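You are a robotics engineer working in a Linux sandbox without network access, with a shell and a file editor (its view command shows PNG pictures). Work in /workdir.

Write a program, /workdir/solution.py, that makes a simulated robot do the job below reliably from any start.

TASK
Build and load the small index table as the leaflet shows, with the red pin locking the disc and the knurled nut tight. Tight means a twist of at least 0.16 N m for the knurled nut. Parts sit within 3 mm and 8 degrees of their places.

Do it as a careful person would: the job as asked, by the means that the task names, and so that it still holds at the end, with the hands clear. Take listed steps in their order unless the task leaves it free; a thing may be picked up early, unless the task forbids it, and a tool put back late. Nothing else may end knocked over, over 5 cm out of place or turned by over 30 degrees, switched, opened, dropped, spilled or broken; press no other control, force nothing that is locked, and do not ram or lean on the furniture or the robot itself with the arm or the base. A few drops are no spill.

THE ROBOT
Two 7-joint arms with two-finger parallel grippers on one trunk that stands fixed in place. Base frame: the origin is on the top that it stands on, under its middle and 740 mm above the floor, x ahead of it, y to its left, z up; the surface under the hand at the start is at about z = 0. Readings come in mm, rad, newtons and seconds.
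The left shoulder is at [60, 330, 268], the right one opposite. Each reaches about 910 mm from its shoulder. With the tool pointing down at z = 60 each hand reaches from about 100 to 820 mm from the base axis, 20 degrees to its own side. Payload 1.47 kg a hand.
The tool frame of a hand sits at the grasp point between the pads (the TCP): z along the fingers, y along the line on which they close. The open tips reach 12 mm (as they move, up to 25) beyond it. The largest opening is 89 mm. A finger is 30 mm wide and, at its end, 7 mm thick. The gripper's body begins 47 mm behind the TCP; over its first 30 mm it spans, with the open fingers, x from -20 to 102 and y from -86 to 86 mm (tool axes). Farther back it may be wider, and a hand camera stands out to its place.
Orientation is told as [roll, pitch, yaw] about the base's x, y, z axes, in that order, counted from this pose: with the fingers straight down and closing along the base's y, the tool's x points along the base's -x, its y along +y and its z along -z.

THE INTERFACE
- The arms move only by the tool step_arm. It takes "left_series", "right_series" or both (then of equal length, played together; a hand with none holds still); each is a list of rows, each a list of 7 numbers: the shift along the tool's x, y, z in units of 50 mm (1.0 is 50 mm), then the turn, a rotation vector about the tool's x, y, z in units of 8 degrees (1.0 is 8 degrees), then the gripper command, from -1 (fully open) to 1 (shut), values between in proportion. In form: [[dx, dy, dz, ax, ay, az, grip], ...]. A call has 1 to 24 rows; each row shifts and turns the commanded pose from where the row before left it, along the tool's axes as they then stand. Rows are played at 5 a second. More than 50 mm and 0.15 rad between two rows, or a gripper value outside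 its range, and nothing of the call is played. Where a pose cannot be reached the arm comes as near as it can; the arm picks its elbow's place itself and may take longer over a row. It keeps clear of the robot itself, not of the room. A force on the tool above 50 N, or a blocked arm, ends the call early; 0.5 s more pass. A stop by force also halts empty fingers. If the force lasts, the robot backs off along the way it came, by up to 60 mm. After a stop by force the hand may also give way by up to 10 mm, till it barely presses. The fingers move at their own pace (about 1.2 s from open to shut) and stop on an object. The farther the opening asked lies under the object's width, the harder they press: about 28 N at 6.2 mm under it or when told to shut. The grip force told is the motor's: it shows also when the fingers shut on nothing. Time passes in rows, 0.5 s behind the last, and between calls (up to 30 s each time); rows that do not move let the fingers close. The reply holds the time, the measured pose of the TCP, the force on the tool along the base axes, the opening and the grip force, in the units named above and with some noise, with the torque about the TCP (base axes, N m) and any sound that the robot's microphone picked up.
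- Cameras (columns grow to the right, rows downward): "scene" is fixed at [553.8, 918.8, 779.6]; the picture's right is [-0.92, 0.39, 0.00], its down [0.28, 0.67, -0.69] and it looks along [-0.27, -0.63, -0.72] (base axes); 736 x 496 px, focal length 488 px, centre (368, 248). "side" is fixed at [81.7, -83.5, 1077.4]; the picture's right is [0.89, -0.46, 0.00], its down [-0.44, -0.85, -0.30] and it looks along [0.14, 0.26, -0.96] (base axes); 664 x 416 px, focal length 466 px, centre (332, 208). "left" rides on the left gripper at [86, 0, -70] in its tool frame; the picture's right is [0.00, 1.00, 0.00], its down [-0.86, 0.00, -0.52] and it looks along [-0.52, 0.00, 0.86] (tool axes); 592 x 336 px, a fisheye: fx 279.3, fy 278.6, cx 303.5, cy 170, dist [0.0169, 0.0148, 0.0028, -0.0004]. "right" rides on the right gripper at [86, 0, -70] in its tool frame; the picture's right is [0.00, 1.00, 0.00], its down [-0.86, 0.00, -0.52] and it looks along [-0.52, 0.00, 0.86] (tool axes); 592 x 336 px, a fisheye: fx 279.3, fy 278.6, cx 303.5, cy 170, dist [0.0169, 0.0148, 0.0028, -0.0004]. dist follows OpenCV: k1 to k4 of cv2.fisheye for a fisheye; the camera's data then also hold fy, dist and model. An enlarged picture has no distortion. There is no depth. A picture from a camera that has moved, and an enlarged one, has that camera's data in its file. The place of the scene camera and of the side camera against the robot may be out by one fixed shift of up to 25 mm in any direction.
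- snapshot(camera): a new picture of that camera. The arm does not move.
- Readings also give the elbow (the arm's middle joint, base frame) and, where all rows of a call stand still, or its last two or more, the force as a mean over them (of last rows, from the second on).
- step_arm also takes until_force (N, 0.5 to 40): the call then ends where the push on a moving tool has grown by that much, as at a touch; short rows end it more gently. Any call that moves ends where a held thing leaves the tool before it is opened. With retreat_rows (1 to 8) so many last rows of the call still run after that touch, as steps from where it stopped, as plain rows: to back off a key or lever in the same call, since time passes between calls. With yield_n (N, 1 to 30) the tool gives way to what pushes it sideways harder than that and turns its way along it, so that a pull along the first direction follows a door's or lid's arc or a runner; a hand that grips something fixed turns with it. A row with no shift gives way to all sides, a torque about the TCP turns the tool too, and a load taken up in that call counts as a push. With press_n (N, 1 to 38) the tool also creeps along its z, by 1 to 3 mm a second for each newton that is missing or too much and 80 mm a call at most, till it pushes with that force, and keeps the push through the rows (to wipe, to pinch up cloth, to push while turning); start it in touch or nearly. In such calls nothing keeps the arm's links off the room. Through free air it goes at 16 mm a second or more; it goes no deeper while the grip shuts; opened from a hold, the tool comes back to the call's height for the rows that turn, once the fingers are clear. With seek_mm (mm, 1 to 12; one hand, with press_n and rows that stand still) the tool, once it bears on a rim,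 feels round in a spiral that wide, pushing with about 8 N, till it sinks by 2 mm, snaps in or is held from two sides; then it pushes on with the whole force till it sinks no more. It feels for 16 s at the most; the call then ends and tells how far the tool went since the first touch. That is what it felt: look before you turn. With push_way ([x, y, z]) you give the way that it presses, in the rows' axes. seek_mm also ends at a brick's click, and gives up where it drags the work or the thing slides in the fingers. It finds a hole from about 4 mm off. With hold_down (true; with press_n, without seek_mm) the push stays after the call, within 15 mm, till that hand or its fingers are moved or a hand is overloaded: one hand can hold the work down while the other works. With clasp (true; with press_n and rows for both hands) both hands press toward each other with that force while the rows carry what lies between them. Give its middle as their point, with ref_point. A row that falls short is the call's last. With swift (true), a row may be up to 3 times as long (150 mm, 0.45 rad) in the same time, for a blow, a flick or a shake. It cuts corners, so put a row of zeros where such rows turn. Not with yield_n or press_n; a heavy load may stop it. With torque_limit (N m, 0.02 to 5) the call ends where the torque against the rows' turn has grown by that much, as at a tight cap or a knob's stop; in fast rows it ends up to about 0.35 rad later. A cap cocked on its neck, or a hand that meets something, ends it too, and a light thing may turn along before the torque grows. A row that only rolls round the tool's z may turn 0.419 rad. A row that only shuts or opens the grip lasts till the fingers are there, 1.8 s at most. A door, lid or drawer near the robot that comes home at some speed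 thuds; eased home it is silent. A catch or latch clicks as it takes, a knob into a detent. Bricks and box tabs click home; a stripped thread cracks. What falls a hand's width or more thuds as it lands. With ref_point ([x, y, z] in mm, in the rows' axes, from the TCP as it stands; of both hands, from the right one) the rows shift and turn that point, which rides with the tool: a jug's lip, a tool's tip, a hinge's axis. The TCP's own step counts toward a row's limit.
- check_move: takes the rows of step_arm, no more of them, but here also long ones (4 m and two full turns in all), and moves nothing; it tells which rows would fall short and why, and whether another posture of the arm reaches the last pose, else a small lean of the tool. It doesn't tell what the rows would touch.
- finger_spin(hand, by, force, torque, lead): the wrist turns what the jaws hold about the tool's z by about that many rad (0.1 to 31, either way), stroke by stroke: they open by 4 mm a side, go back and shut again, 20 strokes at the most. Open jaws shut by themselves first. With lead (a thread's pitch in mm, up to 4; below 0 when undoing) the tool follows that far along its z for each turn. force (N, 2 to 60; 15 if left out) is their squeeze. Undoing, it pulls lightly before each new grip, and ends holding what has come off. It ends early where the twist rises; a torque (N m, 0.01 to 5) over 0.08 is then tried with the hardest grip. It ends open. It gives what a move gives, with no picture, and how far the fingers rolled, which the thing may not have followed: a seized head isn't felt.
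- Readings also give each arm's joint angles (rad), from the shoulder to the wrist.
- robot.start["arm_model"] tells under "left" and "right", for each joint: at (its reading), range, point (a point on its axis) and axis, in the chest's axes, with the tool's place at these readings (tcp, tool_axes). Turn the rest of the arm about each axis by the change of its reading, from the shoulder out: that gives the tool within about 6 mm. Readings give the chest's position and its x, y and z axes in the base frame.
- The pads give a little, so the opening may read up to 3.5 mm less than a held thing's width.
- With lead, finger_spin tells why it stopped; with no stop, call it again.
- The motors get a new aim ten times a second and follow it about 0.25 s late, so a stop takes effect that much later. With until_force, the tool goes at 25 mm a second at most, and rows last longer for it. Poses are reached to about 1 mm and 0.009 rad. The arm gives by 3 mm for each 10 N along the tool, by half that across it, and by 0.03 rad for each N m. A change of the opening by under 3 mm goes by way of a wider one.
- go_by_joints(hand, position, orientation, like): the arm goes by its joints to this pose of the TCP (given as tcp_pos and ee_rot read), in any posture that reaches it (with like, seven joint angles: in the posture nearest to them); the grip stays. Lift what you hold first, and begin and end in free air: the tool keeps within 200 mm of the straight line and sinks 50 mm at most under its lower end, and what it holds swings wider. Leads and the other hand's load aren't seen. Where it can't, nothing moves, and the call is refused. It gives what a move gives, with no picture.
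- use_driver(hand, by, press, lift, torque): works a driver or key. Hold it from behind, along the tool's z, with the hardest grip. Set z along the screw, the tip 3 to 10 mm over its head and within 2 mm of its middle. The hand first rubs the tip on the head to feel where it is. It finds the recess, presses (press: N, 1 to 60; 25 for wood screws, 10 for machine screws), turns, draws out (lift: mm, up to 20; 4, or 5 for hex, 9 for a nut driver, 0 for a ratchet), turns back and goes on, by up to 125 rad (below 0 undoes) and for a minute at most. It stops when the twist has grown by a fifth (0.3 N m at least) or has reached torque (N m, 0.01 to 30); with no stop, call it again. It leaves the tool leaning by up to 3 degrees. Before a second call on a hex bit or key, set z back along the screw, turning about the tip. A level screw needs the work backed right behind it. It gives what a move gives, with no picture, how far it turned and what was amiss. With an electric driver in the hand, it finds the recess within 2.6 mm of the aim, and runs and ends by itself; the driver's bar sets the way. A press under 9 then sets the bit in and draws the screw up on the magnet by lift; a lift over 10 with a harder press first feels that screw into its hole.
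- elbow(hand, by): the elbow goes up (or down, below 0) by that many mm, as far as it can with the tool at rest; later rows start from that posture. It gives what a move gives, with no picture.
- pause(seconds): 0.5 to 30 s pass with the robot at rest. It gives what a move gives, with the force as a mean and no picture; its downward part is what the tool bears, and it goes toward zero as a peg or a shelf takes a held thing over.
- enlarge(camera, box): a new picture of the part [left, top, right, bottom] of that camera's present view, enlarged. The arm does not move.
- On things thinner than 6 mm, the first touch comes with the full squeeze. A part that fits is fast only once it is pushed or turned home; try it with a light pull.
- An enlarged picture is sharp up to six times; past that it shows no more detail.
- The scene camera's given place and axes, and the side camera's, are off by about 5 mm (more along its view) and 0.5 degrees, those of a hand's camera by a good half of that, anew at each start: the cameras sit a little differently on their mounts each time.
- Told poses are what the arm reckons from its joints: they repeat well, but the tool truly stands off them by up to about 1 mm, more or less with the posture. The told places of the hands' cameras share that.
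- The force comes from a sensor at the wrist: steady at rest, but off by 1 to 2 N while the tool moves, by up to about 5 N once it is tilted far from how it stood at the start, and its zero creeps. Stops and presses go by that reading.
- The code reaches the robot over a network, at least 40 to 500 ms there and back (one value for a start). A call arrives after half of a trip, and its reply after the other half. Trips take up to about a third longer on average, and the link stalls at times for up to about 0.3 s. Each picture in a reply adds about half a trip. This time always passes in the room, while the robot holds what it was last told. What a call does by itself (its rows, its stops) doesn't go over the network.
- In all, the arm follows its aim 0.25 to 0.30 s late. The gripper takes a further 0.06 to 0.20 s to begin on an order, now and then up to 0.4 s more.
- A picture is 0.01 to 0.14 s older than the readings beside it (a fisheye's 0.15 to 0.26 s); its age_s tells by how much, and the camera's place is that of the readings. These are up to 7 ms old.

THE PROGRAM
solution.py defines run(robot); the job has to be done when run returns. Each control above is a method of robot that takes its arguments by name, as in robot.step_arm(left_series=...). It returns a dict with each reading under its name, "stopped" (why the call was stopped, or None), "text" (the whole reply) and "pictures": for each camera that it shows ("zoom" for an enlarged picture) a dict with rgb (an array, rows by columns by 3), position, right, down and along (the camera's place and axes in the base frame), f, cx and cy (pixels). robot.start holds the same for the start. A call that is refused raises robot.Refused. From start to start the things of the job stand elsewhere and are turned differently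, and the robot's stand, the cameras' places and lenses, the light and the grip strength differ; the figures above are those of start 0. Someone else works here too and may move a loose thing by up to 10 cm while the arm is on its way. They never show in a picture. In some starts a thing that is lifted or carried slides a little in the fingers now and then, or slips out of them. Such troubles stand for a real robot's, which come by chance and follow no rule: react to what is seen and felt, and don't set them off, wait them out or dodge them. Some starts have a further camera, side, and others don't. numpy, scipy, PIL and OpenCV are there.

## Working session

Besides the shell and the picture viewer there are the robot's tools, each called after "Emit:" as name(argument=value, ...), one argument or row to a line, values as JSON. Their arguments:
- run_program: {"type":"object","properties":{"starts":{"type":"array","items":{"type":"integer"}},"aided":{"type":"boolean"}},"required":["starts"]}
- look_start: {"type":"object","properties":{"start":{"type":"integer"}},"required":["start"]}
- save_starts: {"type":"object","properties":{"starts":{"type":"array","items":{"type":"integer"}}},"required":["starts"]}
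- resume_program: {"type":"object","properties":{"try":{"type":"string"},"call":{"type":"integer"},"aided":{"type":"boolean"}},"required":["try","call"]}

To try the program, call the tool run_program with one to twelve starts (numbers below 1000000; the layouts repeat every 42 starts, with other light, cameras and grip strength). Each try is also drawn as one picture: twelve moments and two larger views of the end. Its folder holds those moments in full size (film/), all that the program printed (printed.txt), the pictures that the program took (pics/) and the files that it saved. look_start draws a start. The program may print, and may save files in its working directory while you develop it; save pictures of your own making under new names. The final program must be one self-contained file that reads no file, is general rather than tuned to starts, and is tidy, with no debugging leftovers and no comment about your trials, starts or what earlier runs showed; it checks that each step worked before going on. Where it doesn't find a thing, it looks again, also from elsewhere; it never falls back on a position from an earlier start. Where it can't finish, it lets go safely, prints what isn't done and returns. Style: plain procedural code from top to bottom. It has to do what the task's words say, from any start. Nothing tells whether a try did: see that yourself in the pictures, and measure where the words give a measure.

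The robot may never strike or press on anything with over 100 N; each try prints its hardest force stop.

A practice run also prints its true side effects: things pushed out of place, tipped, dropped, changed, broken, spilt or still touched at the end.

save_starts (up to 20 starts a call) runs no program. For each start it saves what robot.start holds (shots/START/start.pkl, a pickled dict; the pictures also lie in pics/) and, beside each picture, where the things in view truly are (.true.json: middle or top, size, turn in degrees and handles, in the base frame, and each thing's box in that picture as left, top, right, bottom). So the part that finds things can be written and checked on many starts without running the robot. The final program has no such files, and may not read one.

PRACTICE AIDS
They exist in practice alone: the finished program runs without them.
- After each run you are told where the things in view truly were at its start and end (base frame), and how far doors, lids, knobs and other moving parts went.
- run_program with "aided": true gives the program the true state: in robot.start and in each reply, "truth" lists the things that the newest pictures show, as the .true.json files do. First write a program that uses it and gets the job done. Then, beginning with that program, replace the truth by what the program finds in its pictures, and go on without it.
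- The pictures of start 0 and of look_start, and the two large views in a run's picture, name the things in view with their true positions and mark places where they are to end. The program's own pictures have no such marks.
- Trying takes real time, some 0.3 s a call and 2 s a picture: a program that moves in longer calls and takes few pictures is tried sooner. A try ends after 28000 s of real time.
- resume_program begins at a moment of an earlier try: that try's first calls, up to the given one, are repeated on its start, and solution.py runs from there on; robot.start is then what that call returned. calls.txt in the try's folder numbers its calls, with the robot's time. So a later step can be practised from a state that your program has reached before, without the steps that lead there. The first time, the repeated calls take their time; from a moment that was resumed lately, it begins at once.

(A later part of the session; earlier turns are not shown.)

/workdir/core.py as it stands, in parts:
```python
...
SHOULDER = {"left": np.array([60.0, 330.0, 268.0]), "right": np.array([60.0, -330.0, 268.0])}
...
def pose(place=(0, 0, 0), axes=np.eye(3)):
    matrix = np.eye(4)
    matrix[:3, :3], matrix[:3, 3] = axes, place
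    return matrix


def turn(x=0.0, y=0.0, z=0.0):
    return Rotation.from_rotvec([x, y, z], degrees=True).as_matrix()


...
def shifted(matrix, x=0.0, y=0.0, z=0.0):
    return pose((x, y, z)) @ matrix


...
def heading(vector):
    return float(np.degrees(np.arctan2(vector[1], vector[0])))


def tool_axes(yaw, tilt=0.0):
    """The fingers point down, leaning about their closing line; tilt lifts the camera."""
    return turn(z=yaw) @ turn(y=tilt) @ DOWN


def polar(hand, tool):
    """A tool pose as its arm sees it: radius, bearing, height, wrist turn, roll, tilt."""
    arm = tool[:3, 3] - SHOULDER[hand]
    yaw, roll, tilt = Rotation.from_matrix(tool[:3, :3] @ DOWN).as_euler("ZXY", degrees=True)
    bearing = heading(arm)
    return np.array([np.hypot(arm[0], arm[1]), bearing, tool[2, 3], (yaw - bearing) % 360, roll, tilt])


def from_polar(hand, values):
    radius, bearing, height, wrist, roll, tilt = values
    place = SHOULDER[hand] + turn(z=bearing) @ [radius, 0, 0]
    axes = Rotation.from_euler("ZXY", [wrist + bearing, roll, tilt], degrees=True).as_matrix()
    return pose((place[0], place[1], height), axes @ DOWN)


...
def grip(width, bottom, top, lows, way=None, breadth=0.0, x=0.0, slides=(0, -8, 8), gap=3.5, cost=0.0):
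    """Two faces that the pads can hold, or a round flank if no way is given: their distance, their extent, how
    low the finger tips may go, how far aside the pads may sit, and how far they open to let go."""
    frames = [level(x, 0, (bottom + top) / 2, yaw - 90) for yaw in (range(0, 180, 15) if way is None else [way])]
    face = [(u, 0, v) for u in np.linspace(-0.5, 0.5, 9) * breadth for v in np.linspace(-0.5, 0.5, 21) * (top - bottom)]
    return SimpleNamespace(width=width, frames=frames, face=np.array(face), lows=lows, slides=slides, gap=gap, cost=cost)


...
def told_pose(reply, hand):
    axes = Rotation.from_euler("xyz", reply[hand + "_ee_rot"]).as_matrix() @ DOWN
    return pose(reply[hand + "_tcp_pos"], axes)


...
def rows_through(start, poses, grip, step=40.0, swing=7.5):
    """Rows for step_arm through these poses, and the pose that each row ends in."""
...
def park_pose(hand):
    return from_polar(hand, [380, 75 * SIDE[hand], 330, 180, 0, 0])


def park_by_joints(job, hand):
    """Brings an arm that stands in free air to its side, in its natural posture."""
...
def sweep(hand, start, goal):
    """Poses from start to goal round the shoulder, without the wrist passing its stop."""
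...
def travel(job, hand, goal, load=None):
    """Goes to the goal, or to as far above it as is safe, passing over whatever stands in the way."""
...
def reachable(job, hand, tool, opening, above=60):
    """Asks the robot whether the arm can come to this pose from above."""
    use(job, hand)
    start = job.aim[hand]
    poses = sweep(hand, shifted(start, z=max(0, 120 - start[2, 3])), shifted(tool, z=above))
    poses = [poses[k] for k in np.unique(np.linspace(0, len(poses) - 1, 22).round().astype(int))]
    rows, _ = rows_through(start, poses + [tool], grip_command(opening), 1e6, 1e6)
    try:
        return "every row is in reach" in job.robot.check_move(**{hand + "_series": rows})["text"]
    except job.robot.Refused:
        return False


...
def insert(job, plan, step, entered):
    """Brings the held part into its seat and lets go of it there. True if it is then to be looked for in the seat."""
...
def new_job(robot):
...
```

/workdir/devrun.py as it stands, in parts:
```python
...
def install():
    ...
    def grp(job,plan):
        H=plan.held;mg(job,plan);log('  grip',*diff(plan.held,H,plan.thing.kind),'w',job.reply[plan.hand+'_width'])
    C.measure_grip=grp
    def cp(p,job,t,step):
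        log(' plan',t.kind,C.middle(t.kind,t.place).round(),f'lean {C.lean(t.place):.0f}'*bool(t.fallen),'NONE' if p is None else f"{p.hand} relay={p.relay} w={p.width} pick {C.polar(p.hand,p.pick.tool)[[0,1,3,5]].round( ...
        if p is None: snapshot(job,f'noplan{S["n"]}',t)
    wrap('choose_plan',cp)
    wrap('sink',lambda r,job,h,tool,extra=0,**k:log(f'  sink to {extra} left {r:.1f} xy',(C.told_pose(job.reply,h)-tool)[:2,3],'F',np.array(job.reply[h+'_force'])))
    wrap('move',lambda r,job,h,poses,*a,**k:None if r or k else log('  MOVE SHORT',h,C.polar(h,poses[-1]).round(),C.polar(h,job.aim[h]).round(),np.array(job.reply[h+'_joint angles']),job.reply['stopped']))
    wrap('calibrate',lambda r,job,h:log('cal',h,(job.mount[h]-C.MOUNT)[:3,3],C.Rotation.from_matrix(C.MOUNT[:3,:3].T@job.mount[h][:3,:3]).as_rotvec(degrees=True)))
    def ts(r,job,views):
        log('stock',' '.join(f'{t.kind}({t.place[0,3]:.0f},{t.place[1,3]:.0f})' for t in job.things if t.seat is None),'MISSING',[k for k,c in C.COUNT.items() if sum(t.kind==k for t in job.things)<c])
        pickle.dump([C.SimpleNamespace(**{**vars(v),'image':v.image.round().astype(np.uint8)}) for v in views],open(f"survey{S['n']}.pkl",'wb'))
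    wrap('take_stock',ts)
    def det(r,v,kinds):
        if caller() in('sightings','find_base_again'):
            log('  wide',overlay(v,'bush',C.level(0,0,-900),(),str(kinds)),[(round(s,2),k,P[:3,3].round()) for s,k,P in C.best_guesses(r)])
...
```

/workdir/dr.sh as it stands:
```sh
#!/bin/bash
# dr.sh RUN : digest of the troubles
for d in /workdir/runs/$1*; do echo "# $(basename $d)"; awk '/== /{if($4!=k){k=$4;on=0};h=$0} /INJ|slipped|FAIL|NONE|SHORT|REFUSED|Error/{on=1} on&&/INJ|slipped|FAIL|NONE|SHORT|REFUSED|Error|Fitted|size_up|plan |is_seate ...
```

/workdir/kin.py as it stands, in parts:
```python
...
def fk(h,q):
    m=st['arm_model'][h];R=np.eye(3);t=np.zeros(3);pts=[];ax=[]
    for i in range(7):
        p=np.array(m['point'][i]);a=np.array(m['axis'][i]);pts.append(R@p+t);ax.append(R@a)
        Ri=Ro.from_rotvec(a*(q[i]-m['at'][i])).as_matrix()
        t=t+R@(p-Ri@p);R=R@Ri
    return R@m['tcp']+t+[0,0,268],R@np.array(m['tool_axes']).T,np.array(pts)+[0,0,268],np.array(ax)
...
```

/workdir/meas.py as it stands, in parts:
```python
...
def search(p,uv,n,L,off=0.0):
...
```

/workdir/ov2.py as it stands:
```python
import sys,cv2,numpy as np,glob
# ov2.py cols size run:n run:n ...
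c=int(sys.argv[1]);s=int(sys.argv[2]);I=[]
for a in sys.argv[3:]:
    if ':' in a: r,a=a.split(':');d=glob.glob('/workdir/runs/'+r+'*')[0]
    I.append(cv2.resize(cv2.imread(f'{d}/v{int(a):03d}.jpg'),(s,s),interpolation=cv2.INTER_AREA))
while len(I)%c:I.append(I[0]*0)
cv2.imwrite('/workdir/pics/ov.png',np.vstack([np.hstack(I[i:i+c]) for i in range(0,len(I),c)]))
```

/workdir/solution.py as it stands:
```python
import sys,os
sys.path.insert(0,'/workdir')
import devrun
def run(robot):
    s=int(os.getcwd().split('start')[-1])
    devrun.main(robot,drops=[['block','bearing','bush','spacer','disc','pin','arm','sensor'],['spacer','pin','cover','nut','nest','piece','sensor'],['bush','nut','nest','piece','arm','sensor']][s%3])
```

```bash
cd /workdir; for s in 6 7 8 9 10 11; do echo "$s: $(grep '== ' runs/019_start$s/log.txt | awk '{print $4}' | uniq -c | awk '$1>1{printf "%s×%s ",$2,$1}') last: $(grep '== ' runs/019_start$s/log.txt | awk '{print $4,$1}' | uniq -w2 | tail -1)"; done; for s in 6 9; do a=$(grep -m1 'drop disc' runs/019_start$s/log.txt | sed 's/\[\([0-9]*\).*/\1/'); A=$a N=9 ./dr.sh 019_start$s; done
```

```text
6: 0×2 1×2 2×2 3×2 4×2  last: 4 [293
7: 0×2 2×3 3×2 5×5 6×2 7×4  last: 7 [453
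8: 0×2 1×3 2×2 7×3 8×2 11×20  last: 11 [551
9: 0×3 1×3 2×3 3×2 4×20  last: 4 [363
10: 0×2 2×4 3×2 5×13 6×2 7×2 8×3 12×20  last: 12 [1258
11: 0×3 2×3 5×2 7×3 8×2 12×5 16×3 17×20  last: 17 [1030
# 019_start6
313 DROP disc [267 135 144]
373 FAIL look_again
378 END done 4
# 019_start9
379 DROP disc [313 -55 164]
415 size_up v080 disc 0.90 [290.1 5.3 56.2] lean 33
415 plan disc [290 5 56] lean 33 NONE
465 size_up v104 disc 0.90 [290.1 5.2 56 ] lean 32
465 plan disc [290 5 56] lean 32 NONE
501 size_up v118 disc 0.88 [290.2 5 56.5] lean 33
501 plan disc [290 5 56] lean 33 NONE
536 size_up v131 disc 0.91 [290.1 5.2 56.6] lean 33
536 plan disc [290 5 57] lean 33 NONE
```

```bash
cd /workdir && A=453 N=14 ./dr.sh 019_start7; A=551 N=12 ./dr.sh 019_start8;  A=1258 N=22 ./dr.sh 019_start10; A=1030 N=14 ./dr.sh 019_start11; grep -n 'N on\|above 50\|force on the tool' runs/019_start10/log.txt | head -3 | cut -c1-220
```

```text
# 019_start7
453 is_seated v078 1.00
453 Fitted: hub cover
473 DROP nut [171 34 185]
492 size_up v087 nut 0.86 [172.1 24.5 55.2] lean 14
494 plan nut [172 25 55] lean 14 right relay w=34 -12 -26 price=5.0 to lean 0
510 plan nut [130 160 11] right w=34 0 0 price=0.7
513 FAIL take
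519 MOVE SHORT right [380 -75 330 180 0 0] [504 84 67 66 0 -0] [0.88 0.42 0.62 2.08 -0.36 0.74 2.25] None
521 MOVE SHORT right [380 -75 330 180 0 0] [504 84 67 66 0 -0] [0.88 0.42 0.62 2.08 -0.36 0.74 2.25] None
523 MOVE SHORT right [380 -75 330 180 0 0] [504 84 67 66 0 -0] [0.88 0.42 0.62 2.08 -0.36 0.74 2.25] None
525 MOVE SHORT right [380 -75 330 180 0 0] [504 84 67 66 0 -0] [0.88 0.42 0.62 2.08 -0.36 0.74 2.25] None
527 MOVE SHORT right [380 -75 330 180 0 0] [504 84 67 66 0 -0] [0.88 0.42 0.62 2.08 -0.36 0.74 2.25] None
529 MOVE SHORT right [380 -75 330 180 0 0] [504 84 67 66 0 -0] [0.88 0.42 0.62 2.08 -0.36 0.74 2.25] None
531 MOVE SHORT right [380 -75 330 180 0 0] [504 84 67 66 0 -0] [0.88 0.42 0.62 2.08 -0.36 0.74 2.25] None
# 019_start8
558 FAIL take
575 size_up v092 nest 0.68 [247.4 -522.1 16.2] lean 102
579 plan nest [247 -522 16] lean 102 right relay w=50 22 10 price=6.1 to lean 91
582 FAIL take
600 size_up v101 nest 0.70 [256.6 -523 38.4] lean 76
603 plan nest [257 -523 38] lean 76 right relay w=36 -12 64 price=12.3 to lean 0
606 FAIL take
617 size_up v105 nest 0.77 [245.3 -522.5 39.1] lean 75
623 plan nest [245 -523 39] lean 75 right relay w=36 -12 64 price=13.6 to lean 1
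627 FAIL take
638 size_up v109 nest 0.74 [252.4 -522.7 38.4] lean 76
641 plan nest [252 -523 38] lean 76 right relay w=36 -12 64 price=14.3 to lean 0
# 019_start10
1272 DROP piece [256 195 186]
1306 size_up v157 piece 0.41 [268 -309.2 26.7] lean 87
1306 FAIL size_up
1327 size_up v169 piece 0.95 [99.7 14.4 9.5] lean 95
1329 plan piece [100 14 9] lean 95 right relay w=22 -22 0 price=6.7 to lean 90
1338 FAIL take
1347 size_up v173 piece 0.95 [99.9 14.6 9.3] lean 96
1352 plan piece [100 15 9] lean 96 left relay w=22 -22 -0 price=7.2 to lean 90
1375 size_up v178 piece 0.96 [144 -64 10.4] lean 95
1377 plan piece [144 -64 10] lean 95 left relay w=25.4 0 -6 price=0.7 to lean 89
1399 size_up v183 piece 0.95 [146.1 -63.8 10.3] lean 97
1401 plan piece [146 -64 10] lean 97 left relay w=25.4 0 -6 price=0.8 to lean 91
1423 size_up v188 piece 0.94 [145.2 -62.5 10.6] lean 97
1425 plan piece [145 -63 11] lean 97 left relay w=25.4 0 -6 price=0.9 to lean 91
1447 size_up v193 piece 0.95 [145.8 -64.7 10.3] lean 97
1449 plan piece [146 -65 10] lean 97 left relay w=25.4 0 -8 price=0.9 to lean 89
1471 size_up v198 piece 0.94 [145.9 -63.8 10.3] lean 97
1473 plan piece [146 -64 10] lean 97 left relay w=25.4 0 -6 price=1.0 to lean 91
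1495 size_up v203 piece 0.95 [145.8 -62.5 10.5] lean 97
1497 plan piece [146 -62 10] lean 97 left relay w=25.4 0 -6 price=0.7 to lean 91
1519 size_up v208 piece 0.94 [146 -62.6 10.4] lean 97
1521 plan piece [146 -63 10] lean 97 left relay w=25.4 0 -6 price=0.7 to lean 91
# 019_start11
1030 is_seated v135 1.00
1030 Fitted: sensor arm
1044 DROP sensor [320 -137 197]
1062 size_up v144 sensor 0.91 [390.8 -173 8.8] lean 91
1062 plan sensor [391 -173 9] lean 91 NONE
1078 size_up v152 sensor 0.97 [390.7 -173.1 9 ] lean 92
1078 plan sensor [391 -173 9] lean 92 NONE
1094 size_up v160 sensor 0.95 [390.8 -172.9 9.2] lean 92
1094 plan sensor [391 -173 9] lean 92 NONE
1110 size_up v168 sensor 0.96 [390.7 -173 8.4] lean 92
1110 plan sensor [391 -173 8] lean 92 NONE
1126 size_up v176 sensor 0.92 [390.8 -173 9 ] lean 91
1126 plan sensor [391 -173 9] lean 91 NONE
1142 size_up v184 sensor 0.98 [390.6 -172.9 8.6] lean 91
95:[202 385s]   stop: stopped in row 8 (left hand): the force on the tool passed its limit at 64 N (the readings [ 0.2 -0.3 -1.6] w 88.7 
96:[202 385s]   MOVE SHORT left [144.   8. 105.  66.   0.  20.] [207.  10. 113.  71.   4.  22.] [-0.27 -0.56 -0.18  2.88  0.21  1.09 -2.26] stopped in row 8 (left hand): the force on the tool passed its limit at 64 N (th
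```

```bash
cd /workdir && sed -n 88,99p runs/019_start10/log.txt | cut -c1-200; echo; grep -n -A7 '^\[510 ' runs/019_start7/log.txt | cut -c1-200 | head -12; grep -A3 '^\[55[1-8] ' runs/019_start8/log.txt | cut -c1-170 | head -8; python3 ov2.py 4 390 019_start8:86 87 92 019_start11:144
```

```text
[194 371s]   MOVE SHORT right [251.  -5. 405.  95.   0.  20.] [625.  72. 127. 272.  -0.  -7.] [ 0.56  1.02  1.21  1.4  -1.06  1.42 -1.05] None
[195 371s]   wide v024 []
[195 371s]   wide v024 ['[259.6 275.2  44.7] lean 1', '[280.5 269.7  26.6] lean 42', '[268.  272.8  34.2] lean 6']
[196 371s]   sightings v025 bush 1.00 [259.2 275.2  45.1] lean 1
[197 371s]   sightings v026 bush 0.70 [280.5 270.1  26.7] lean 37
[198 371s]   sightings v027 bush 0.99 [261.8 274.5  41.7] lean 3
[199 377s]   MOVE SHORT right [380. -75. 330. 180.   0.   0.] [625.  72. 127. 272.  -0.  -7.] [ 0.56  1.02  1.21  1.4  -1.06  1.42 -1.05] None
[202 385s]   stop: stopped in row 8 (left hand): the force on the tool passed its limit at 64 N (the readings [ 0.2 -0.3 -1.6] w 88.7 
[202 385s]   MOVE SHORT left [144.   8. 105.  66.   0.  20.] [207.  10. 113.  71.   4.  22.] [-0.27 -0.56 -0.18  2.88  0.21  1.09 -2.26] stopped in row 8 (left hand): the force on the tool passed its 
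[203 391s]   MOVE SHORT right [380. -75. 330. 180.   0.   0.] [406.  18. 208. 239.   2.  -2.] [-1.28  0.87  1.92  2.24 -0.86  1.4  -0.33] None
[217 419s]   size_up v030 bush 1.00 [258.4 275.2  44.8] lean 2
[222 430s]  plan bush [258. 275.  45.] lean 0 right relay=False w=21 pick [637.  72. 108.   0.] c=0.1 drop [644.  72. 197.   0.] c=0.2 price=2.3 held=[ 0.  40.7]

240:[510 1002s]  plan nut [130. 160.  11.]  right relay=False w=34 pick [495.  82.  68.   0.] c=0.7 drop [344.  60.  67.   0.] c=0.0 price=0.7 held=[-0.  33.4]
241-[513 1006s]   take v090 nut 0.66 [ 1.27  0.75 -0.13] [-0.  0.  0.]
242-[513 1006s]  FAIL take
243-[513 1006s] == 7 knurled nut
244-[514 1006s]   check: right hand would fall short: row 1, 2, 3, 4, 5, 6, 7, 8, 9 (row 1: the arm would meet the other arm; short by 
245-[515 1006s]   check: right hand would fall short: row 1, 2, 3, 4, 5, 6, 7, 8, 9, 10, 11, 12, 13, 14, 15, 16, 17, 18, 19, 20, 21, 22
246-[516 1006s]   check: right hand would fall short: row 1, 2, 3, 4, 5, 6, 7, 8 (row 1: the arm would meet the other arm; short by 54.
247-[517 1006s]   check: right hand would fall short: row 1, 2, 3, 4, 5, 6, 7, 8, 9, 10, 11 (row 1: the arm would meet the other arm; s
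[551 1194s]   is_seated v083 nest 1.00 [ 0.25  0.07 -0.13] [-0.06  0.77 -0.38]
[551 1194s] PRINT Fitted: nest block 3
[551 1194s] == 11 nest block 4
[554 1194s]  plan nest [ 250. -523.    6.]  right relay=False w=50 pick [256. -42. 132.   0.] c=6.8 drop [404.  65. 110.  -0.] c=1.5 price=12.0 held=[22.  25.1]
[558 1204s]   take v084 nest 0.53 [-3.9   7.37 -0.03] [ 0.   -0.    0.48]
[558 1204s]  FAIL take
[558 1204s] == 11 nest block 4
[561 1209s]   wide v085 []
```

View /workdir/pics/ov.png

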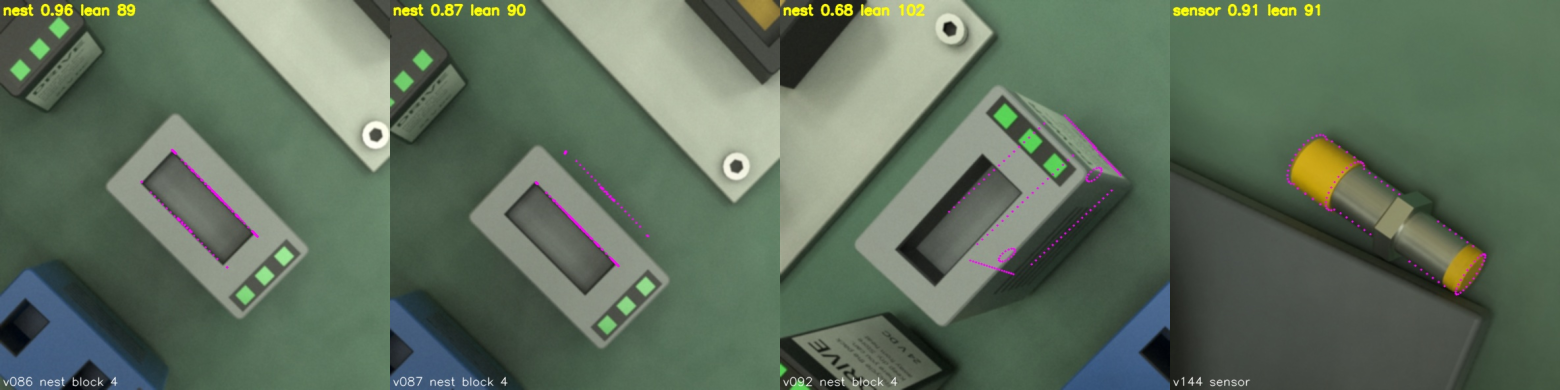

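```bash
cd /workdir && sed -n 60,87p runs/019_start10/log.txt | sed -e 's/row [0-9, ]*(/(/' -e 's/  */ /g' | cut -c1-150 | awk '!(/check/ && c++>3)'; echo; cat runs/01[589]*/log.txt | grep -o 'row [0-9]*: [a-z ]*' | sed 's/row [0-9]*: //' | sort | uniq -c | sort -rn | head; grep -c SHORT runs/01[589]*/log.txt | grep -v ':0' | sed 's/runs.//;s/.log.txt//' | tr '\n' ' '; grep stock runs/019_start8/log.txt | cut -c1-420
```

```text
[164 339s] held v022 0.97 [ 0.94 -0.01 -0.9 ] [-0. 7.37 -0.13] w 19.2
[168 343s] held v023 0.92 [-0.02 0.05 -0.04] [-0. 0. 0.] w 19.2
[168 343s] measure_seat v023 block 1.00 [-1.52 -0.6 -0.03] [ 0. -0. -0.05]
[170 348s] sink to 21.5 left 28.9 xy [ 3.52 -0.66] F [ 0.1 0.1 -0.4]
[171 349s] MOVE SHORT right [648. 52. 61. 188. 0. -7.] [637. 72. 109. 272. 0. -7.] [ 0.61 1.05 1.16 1.35 -1.07 1.4 -1.06] None
[172 350s] sink to 12 left 67.6 xy [-204.24 96.3 ] F [0.1 0.1 0.2]
[173 355s] sink to -4 left 67.7 xy [-204.14 96.4 ] F [-0.1 -0.2 0.2]
[175 358s] FAIL insert
[175 358s] == 2 lock bush
[176 358s] plan bush [259. 275. 11.] NONE
[176 358s] == 2 lock bush
[177 362s] MOVE SHORT right [380. -75. 330. 180. 0. 0.] [625. 72. 127. 272. 0. -7.] [ 0.56 1.02 1.21 1.4 -1.06 1.42 -1.05] None
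[178 362s] check: left hand would fall short: (row 17: the arm would meet the other arm; short by
[179 363s] MOVE SHORT right [380. -75. 330. 180. 0. 0.] [625. 72. 127. 272. -0. -7.] [ 0.56 1.02 1.21 1.4 -1.06 1.42 -1.05] None
[180 363s] check: left hand would fall short: (row 22: the arm would meet the other arm; short by 20.0 mm and 0.0 rad
[181 364s] MOVE SHORT right [380. -75. 330. 180. 0. 0.] [625. 72. 127. 272. -0. -7.] [ 0.56 1.02 1.21 1.4 -1.06 1.42 -1.05] None
[182 364s] check: left hand would fall short: (row 15: the arm would meet the other arm; 
[183 366s] MOVE SHORT right [380. -75. 330. 180. 0. 0.] [625. 72. 127. 272. -0. -7.] [ 0.56 1.02 1.21 1.4 -1.06 1.42 -1.05] None
[184 366s] check: left hand would fall short: (row 19: the arm would meet the other arm; short by 26.0 mm
[185 367s] MOVE SHORT right [380. -75. 330. 180. 0. 0.] [625. 72. 127. 272. -0. -7.] [ 0.56 1.02 1.21 1.4 -1.06 1.42 -1.05] None
[187 368s] MOVE SHORT right [380. -75. 330. 180. 0. 0.] [625. 72. 127. 272. -0. -7.] [ 0.56 1.02 1.21 1.4 -1.06 1.42 -1.05] None
[189 369s] MOVE SHORT right [380. -75. 330. 180. 0. 0.] [625. 72. 127. 272. -0. -7.] [ 0.56 1.02 1.21 1.4 -1.06 1.42 -1.05] None

    585 the arm would meet the robot
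    173 the arm would meet the other arm
    106 joint 
     35 the
     16 the ar
     13 
      8 the arm would meet the 
      6 the arm woul
      4 the arm w
      3 the arm would
015_start0:1 015_start10:4 015_start12:11 015_start3:2 015_start4:1 015_start7:2 018_start1:2 018_start2:4 018_start3:1 018_start5:1 019_start10:20 019_start11:1 019_start7:88 019_start8:3 019_start9:1 [23 41s] stock nest(545,-390) disc(406,246) nest(359,-153) bearing(481,386) spacer(430,71) cover(588,403) block(223,246) arm(165,-298) piece(461,-117) bush(157,182) piece(257,181) nest(103,-67) nut(266,306) base(307,10) nest(344,-329) piece(256,-215) piece(359,-257) sensor(177,-171) holder(452,-284) pin(469,-162) MISSING []
[64 139s] stock nest(543,-389) nest(356,-152) disc(403,246) arm(161,-301) block(219,245) piece(458,-115) bearing(478,386) cover(586,403) spacer(427,71) bush(153,182) piece(253,180) nest(95,-66) nut(263,305) piece(252,-216) base(304,9) sensor(172,-172) holder(450,-285) pin(467,-162) nest(250,-523) piece(69,276) MISSING []
```

```bash
cd /workdir && cp solution.py sol_drops.py && cat > exp2.py <<'EOF'
import sys;sys.path.insert(0,'/workdir')
import core as C,numpy as np,re
np.set_printoptions(precision=2,suppress=True,linewidth=200)
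def main(robot):
    job=C.new_job(robot);h='right';job.grip[h]=1-2*robot.start['right_width']/88.8
    def state(r): print(C.polar(h,C.told_pose(r,h)).round(),np.array(r[h+'_joint angles']),'elbow',np.array(r[h+'_elbow']).round())
    def probe():
        a=job.aim[h];u=(a[:3,3]-C.SHOULDER[h])*[1,1,0];u/=np.linalg.norm(u);v=np.cross([0,0,1],u);out=[]
        for n,d in dict(up=[0,0,1],inw=-u,away=-v,upin=[0,0,.7]-.7*u,upaway=[0,0,.7]-.7*v).items():
            rows,_=C.rows_through(a,[C.shifted(a,*(150*np.array(d)))],job.grip[h],25)
            t=robot.check_move(right_series=rows)['text'];m=re.search(r'\((row \d+: [^;]*)',t);out.append(n+': '+('ok' if 'every row' in t else m[1].replace('the arm would meet ','')))
        print(' | '.join(out))
    state(robot.start);print('left',C.polar('left',job.aim['left']).round(),np.array(robot.start['left_elbow']).round());probe()
    r=robot.elbow(hand=h,by=200);job.aim[h]=C.told_pose(r,h);state(r);probe()
    print(C.travel(job,h,C.park_pose(h)));state(job.reply)
    print({k:(np.round(v,2).tolist()) for k,v in enumerate([j['range'] for j in robot.start['arm_model']['right']['joints']])} if 'arm_model' in robot.start and 'joints' in robot.start['arm_model']['right'] else '')
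EOF
printf "import sys\nsys.path.insert(0,'/workdir')\nimport exp2\ndef run(robot): exp2.main(robot)\n" > solution.py; cat kin.py | head -20 | cut -c1-220; python3 ov2.py 2 390 019_start7:87 90
```

```text
import pickle,numpy as np
from scipy.spatial.transform import Rotation as Ro
np.set_printoptions(precision=3,suppress=True,linewidth=200)
st=pickle.load(open('/workdir/shots/0/start.pkl','rb'))
def fk(h,q):
    m=st['arm_model'][h];R=np.eye(3);t=np.zeros(3);pts=[];ax=[]
    for i in range(7):
        p=np.array(m['point'][i]);a=np.array(m['axis'][i]);pts.append(R@p+t);ax.append(R@a)
        Ri=Ro.from_rotvec(a*(q[i]-m['at'][i])).as_matrix()
        t=t+R@(p-Ri@p);R=R@Ri
    return R@m['tcp']+t+[0,0,268],R@np.array(m['tool_axes']).T,np.array(pts)+[0,0,268],np.array(ax)
if __name__=='__main__':
  for h in('left','right'):
    p,R,pts,ax=fk(h,np.zeros(7));print(h,p,R,np.c_[pts,ax],sep='\n')
```

Emit:
resume_program(
  try="019_start10",
  call=175,
)

```text
start 10: the program ran to its end; ended at 361 s after 12 calls; force stops 0; side effects: none; picture: runs/020_start10/film.png
truly, at the start (base frame, mm): index table base middle [286.0, 231.0, 66.0], turned 179.0 degrees; thrust bearing middle [135.0, 425.0, 7.0], turned -151.0 degrees; spindle spacer middle [111.0, 525.0, 8.0], turned 94.0 degrees; lock block middle [348.0, 632.0, 10.0], turned -75.0 degrees; lock bush middle [458.0, 176.0, 11.0], turned -177.0 degrees; index disc middle [400.0, 449.0, 11.0], turned -77.0 degrees; hub cover middle [308.0, 705.0, 5.0], turned 80.0 degrees; nest block middle [237.0, -7.0, 7.0], turned -12.0 degrees; test piece middle [430.0, 234.0, 11.0], turned 99.0 degrees; nest block middle [148.0, -47.0, 7.0], turned -41.0 degrees; test piece middle [427.0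, 106.0, 11.0], turned 53.0 degrees; nest block middle [282.0, -87.0, 7.0], turned -155.0 degrees; test piece middle [362.0, -150.0, 11.0], turned -168.0 degrees; nest block middle [620.0, -117.0, 7.0], turned -125.0 degrees; test piece middle [538.0, -44.0, 11.0], turned -140.0 degrees; sensor arm middle [380.0, 23.0, 13.0], turned 16.0 degrees
truly, at the end (base frame, mm): index table base middle [286.0, 231.0, 66.0], turned 179.0 degrees; thrust bearing middle [306.0, 231.0, 22.0], turned 44.0 degrees; spindle spacer middle [111.0, 525.0, 8.0], turned 94.0 degrees; lock block middle [258.0, 281.0, 25.0], turned 179.0 degrees; lock bush middle [259.0, 275.0, 46.0], turned -84.0 degrees; index disc middle [400.0, 449.0, 11.0], turned -77.0 degrees; hub cover middle [308.0, 705.0, 5.0], turned 80.0 degrees; nest block middle [237.0, -7.0, 7.0], turned -12.0 degrees; test piece middle [430.0, 234.0, 11.0], turned 99.0 degrees; nest block middle [148.0, -47.0, 7.0], turned -41.0 degrees; test piece middle [427.0, 106.0, 11.0], turned 53.0 degrees; nest block middle [282.0, -87.0, 7.0], turned -155.0 degrees; test piece middle [362.0, -150.0, 11.0], turned -168.0 degrees; nest block middle [620.0, -117.0, 7.0], turned -125.0 degrees; test piece middle [538.0, -44.0, 11.0], turned -140.0 degrees; sensor arm middle [380.0, 23.0, 13.0], turned 16.0 degrees
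[637.  72. 126. 272.  -0.  -7.] [ 0.61  1.05  1.19  1.33 -1.07  1.44 -1.07] elbow [ 249. -140.  398.]
left [380.  75. 330. 180.  -0.   0.] [ 44. 286. 562.]
up: row 1: the other arm | inw: row 1: the other arm | away: ok | upin: row 1: the other arm | upaway: row 1: the other arm
[637.  72. 127. 272.  -0.  -7.] [ 0.89  0.76  0.59  1.37 -0.56  1.18 -1.27] elbow [ 184. -131.  452.]
up: row 1: the other arm | inw: row 1: the other arm | away: ok | upin: row 1: the other arm | upaway: row 1: the other arm
False
[628.  72. 126. 272.   0.  -7.] [ 0.87  0.72  0.61  1.43 -0.56  1.16 -1.26] elbow [ 184. -138.  459.]
```

View /workdir/pics/ov.png

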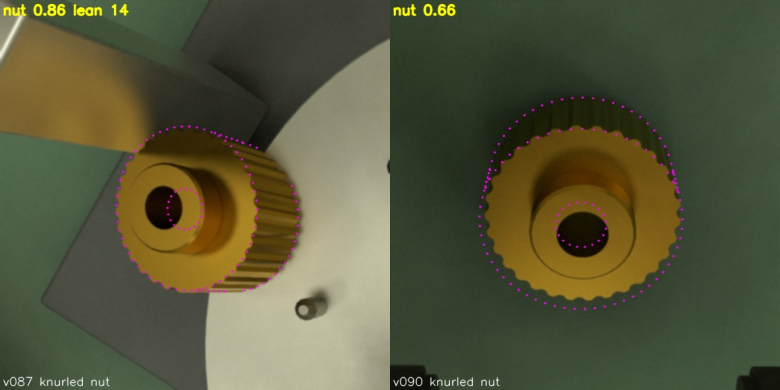

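```bash
cd /workdir && cat > exp2.py <<'EOF'
import sys;sys.path.insert(0,'/workdir')
import core as C,numpy as np,re
def main(robot):
    job=C.new_job(robot);h='right'
    for x in C.HANDS: C.park_by_joints(job,x)
    C.travel(job,h,C.from_polar(h,[400,30,250,180,0,0]));O=C.SHOULDER['left']
    for d in(-80,-45):
      for z in(30,90,150,250,380):
        out=[]
        for w in(45,90,135,180,225,270,315):
            u=C.turn(z=d)[:,0];P=[]
            for r in range(330,90,-15):
                p=O+u*r;b=C.heading(p-C.SHOULDER[h]);P.append(C.pose((p[0],p[1],z),C.tool_axes(b+w)))
            pre=C.sweep(h,job.aim[h],P[0]);pre=[pre[k] for k in np.linspace(0,len(pre)-1,8).round().astype(int)[1:]]
            rows,_=C.rows_through(job.aim[h],pre+P,-1,1e6,1e6)
            t=robot.check_move(right_series=rows)['text'];m=re.search(r'\(row (\d+): ([^;]*)',t)
            out.append('ok' if 'every row' in t else f"{330-15*(int(m[1])-8)}{'o' if 'other' in m[2] else 'r' if 'robot' in m[2] else 'j'}")
        print(d,z,*out)
EOF
```

```text
(no output)
```

Emit:
resume_program(
  try="019_start10",
  call=2,
)

```text
start 10: the program ran to its end; ended at 24 s after 74 calls; force stops 0; side effects: none; picture: runs/021_start10/film.png
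truly, at the start (base frame, mm): index table base middle [286.0, 231.0, 66.0], turned 179.0 degrees; thrust bearing middle [135.0, 425.0, 7.0], turned -151.0 degrees; spindle spacer middle [111.0, 525.0, 8.0], turned 94.0 degrees; lock block middle [348.0, 632.0, 10.0], turned -75.0 degrees; lock bush middle [458.0, 176.0, 11.0], turned -177.0 degrees; index disc middle [400.0, 449.0, 11.0], turned -77.0 degrees; hub cover middle [308.0, 705.0, 5.0], turned 80.0 degrees; nest block middle [237.0, -7.0, 7.0], turned -12.0 degrees; test piece middle [430.0, 234.0, 11.0], turned 99.0 degrees; nest block middle [148.0, -47.0, 7.0], turned -41.0 degrees; test piece middle [427.0, 106.0, 11.0], turned 53.0 degrees; nest block middle [282.0, -87.0, 7.0], turned -155.0 degrees; test piece middle [362.0, -150.0, 11.0], turned -168.0 degrees; nest block middle [620.0, -117.0, 7.0], turned -125.0 degrees; test piece middle [538.0, -44.0, 11.0], turned -140.0 degrees; sensor arm middle [380.0, 23.0, 13.0], turned 16.0 degrees
truly, at the end (base frame, mm): index table base middle [286.0, 231.0, 66.0], turned 179.0 degrees; thrust bearing middle [135.0, 425.0, 7.0], turned -151.0 degrees; spindle spacer middle [111.0, 525.0, 8.0], turned 94.0 degrees; lock block middle [348.0, 632.0, 10.0], turned -75.0 degrees; lock bush middle [458.0, 176.0, 11.0], turned -177.0 degrees; index disc middle [400.0, 449.0, 11.0], turned -77.0 degrees; hub cover middle [308.0, 705.0, 5.0], turned 80.0 degrees; nest block middle [237.0, -7.0, 7.0], turned -12.0 degrees; test piece middle [430.0, 234.0, 11.0], turned 99.0 degrees; nest block middle [148.0, -47.0, 7.0], turned -41.0 degrees; test piece middle [427.0, 106.0, 11.0], turned 53.0 degrees; nest block middle [282.0, -87.0, 7.0], turned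 -155.0 degrees; test piece middle [362.0, -150.0, 11.0], turned -168.0 degrees; nest block middle [620.0, -117.0, 7.0], turned -125.0 degrees; test piece middle [538.0, -44.0, 11.0], turned -140.0 degrees; sensor arm middle [380.0, 23.0, 13.0], turned 16.0 degrees
-80 30 105o 135r 135r 165r 135r 345r 285r
-80 90 150o 150o 150o 165o 150o 150o 150o
-80 150 150o 150o 150o 165o 150o 150o 150o
-80 250 165r 180r 165o 225o 165o 180o 165o
-80 380 180r 180o 180o 210o 195o 180o 180o
-45 30 165o 165o 165o 165o 165r 165o 165o
-45 90 165o 165o 165o 165o 165o 165o 165o
-45 150 180o 165o 180o 165o 210o 165o 165o
-45 250 195o 195o 210o 180o 240o 225o 210o
-45 380 150o 150o 180o 180o 150o 195o 180o
```

```bash
cd /workdir; ls; wc -l src/*.py
```

```text
__pycache__
build.py
col.py
core.py
det.py
dev.py
devrun.py
dr.sh
ed.py
exp1.py
exp2.py
kin.py
lg.sh
m1.py
m2.py
m3.py
m4.py
meas.py
mosaic.py
ov.py
ov2.py
pics
q_base.json
q_base2.json
runs
shots
show.py
sol_drops.py
solution.py
src
src_015
src_019
st.py
start0
t.py
t10.py
t2.py
t3.py
t4.py
t5.py
t6.py
t7.py
t8.py
t9.py
tile.py
viz.py
   97 src/p1_geo.py
  216 src/p2_parts.py
  143 src/p3_see.py
  171 src/p3b_find.py
  147 src/p3c_room.py
  172 src/p4_move.py
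  218 src/p5_look.py
  205 src/p6_plan.py
  371 src/p7_act.py
 1740 total
```

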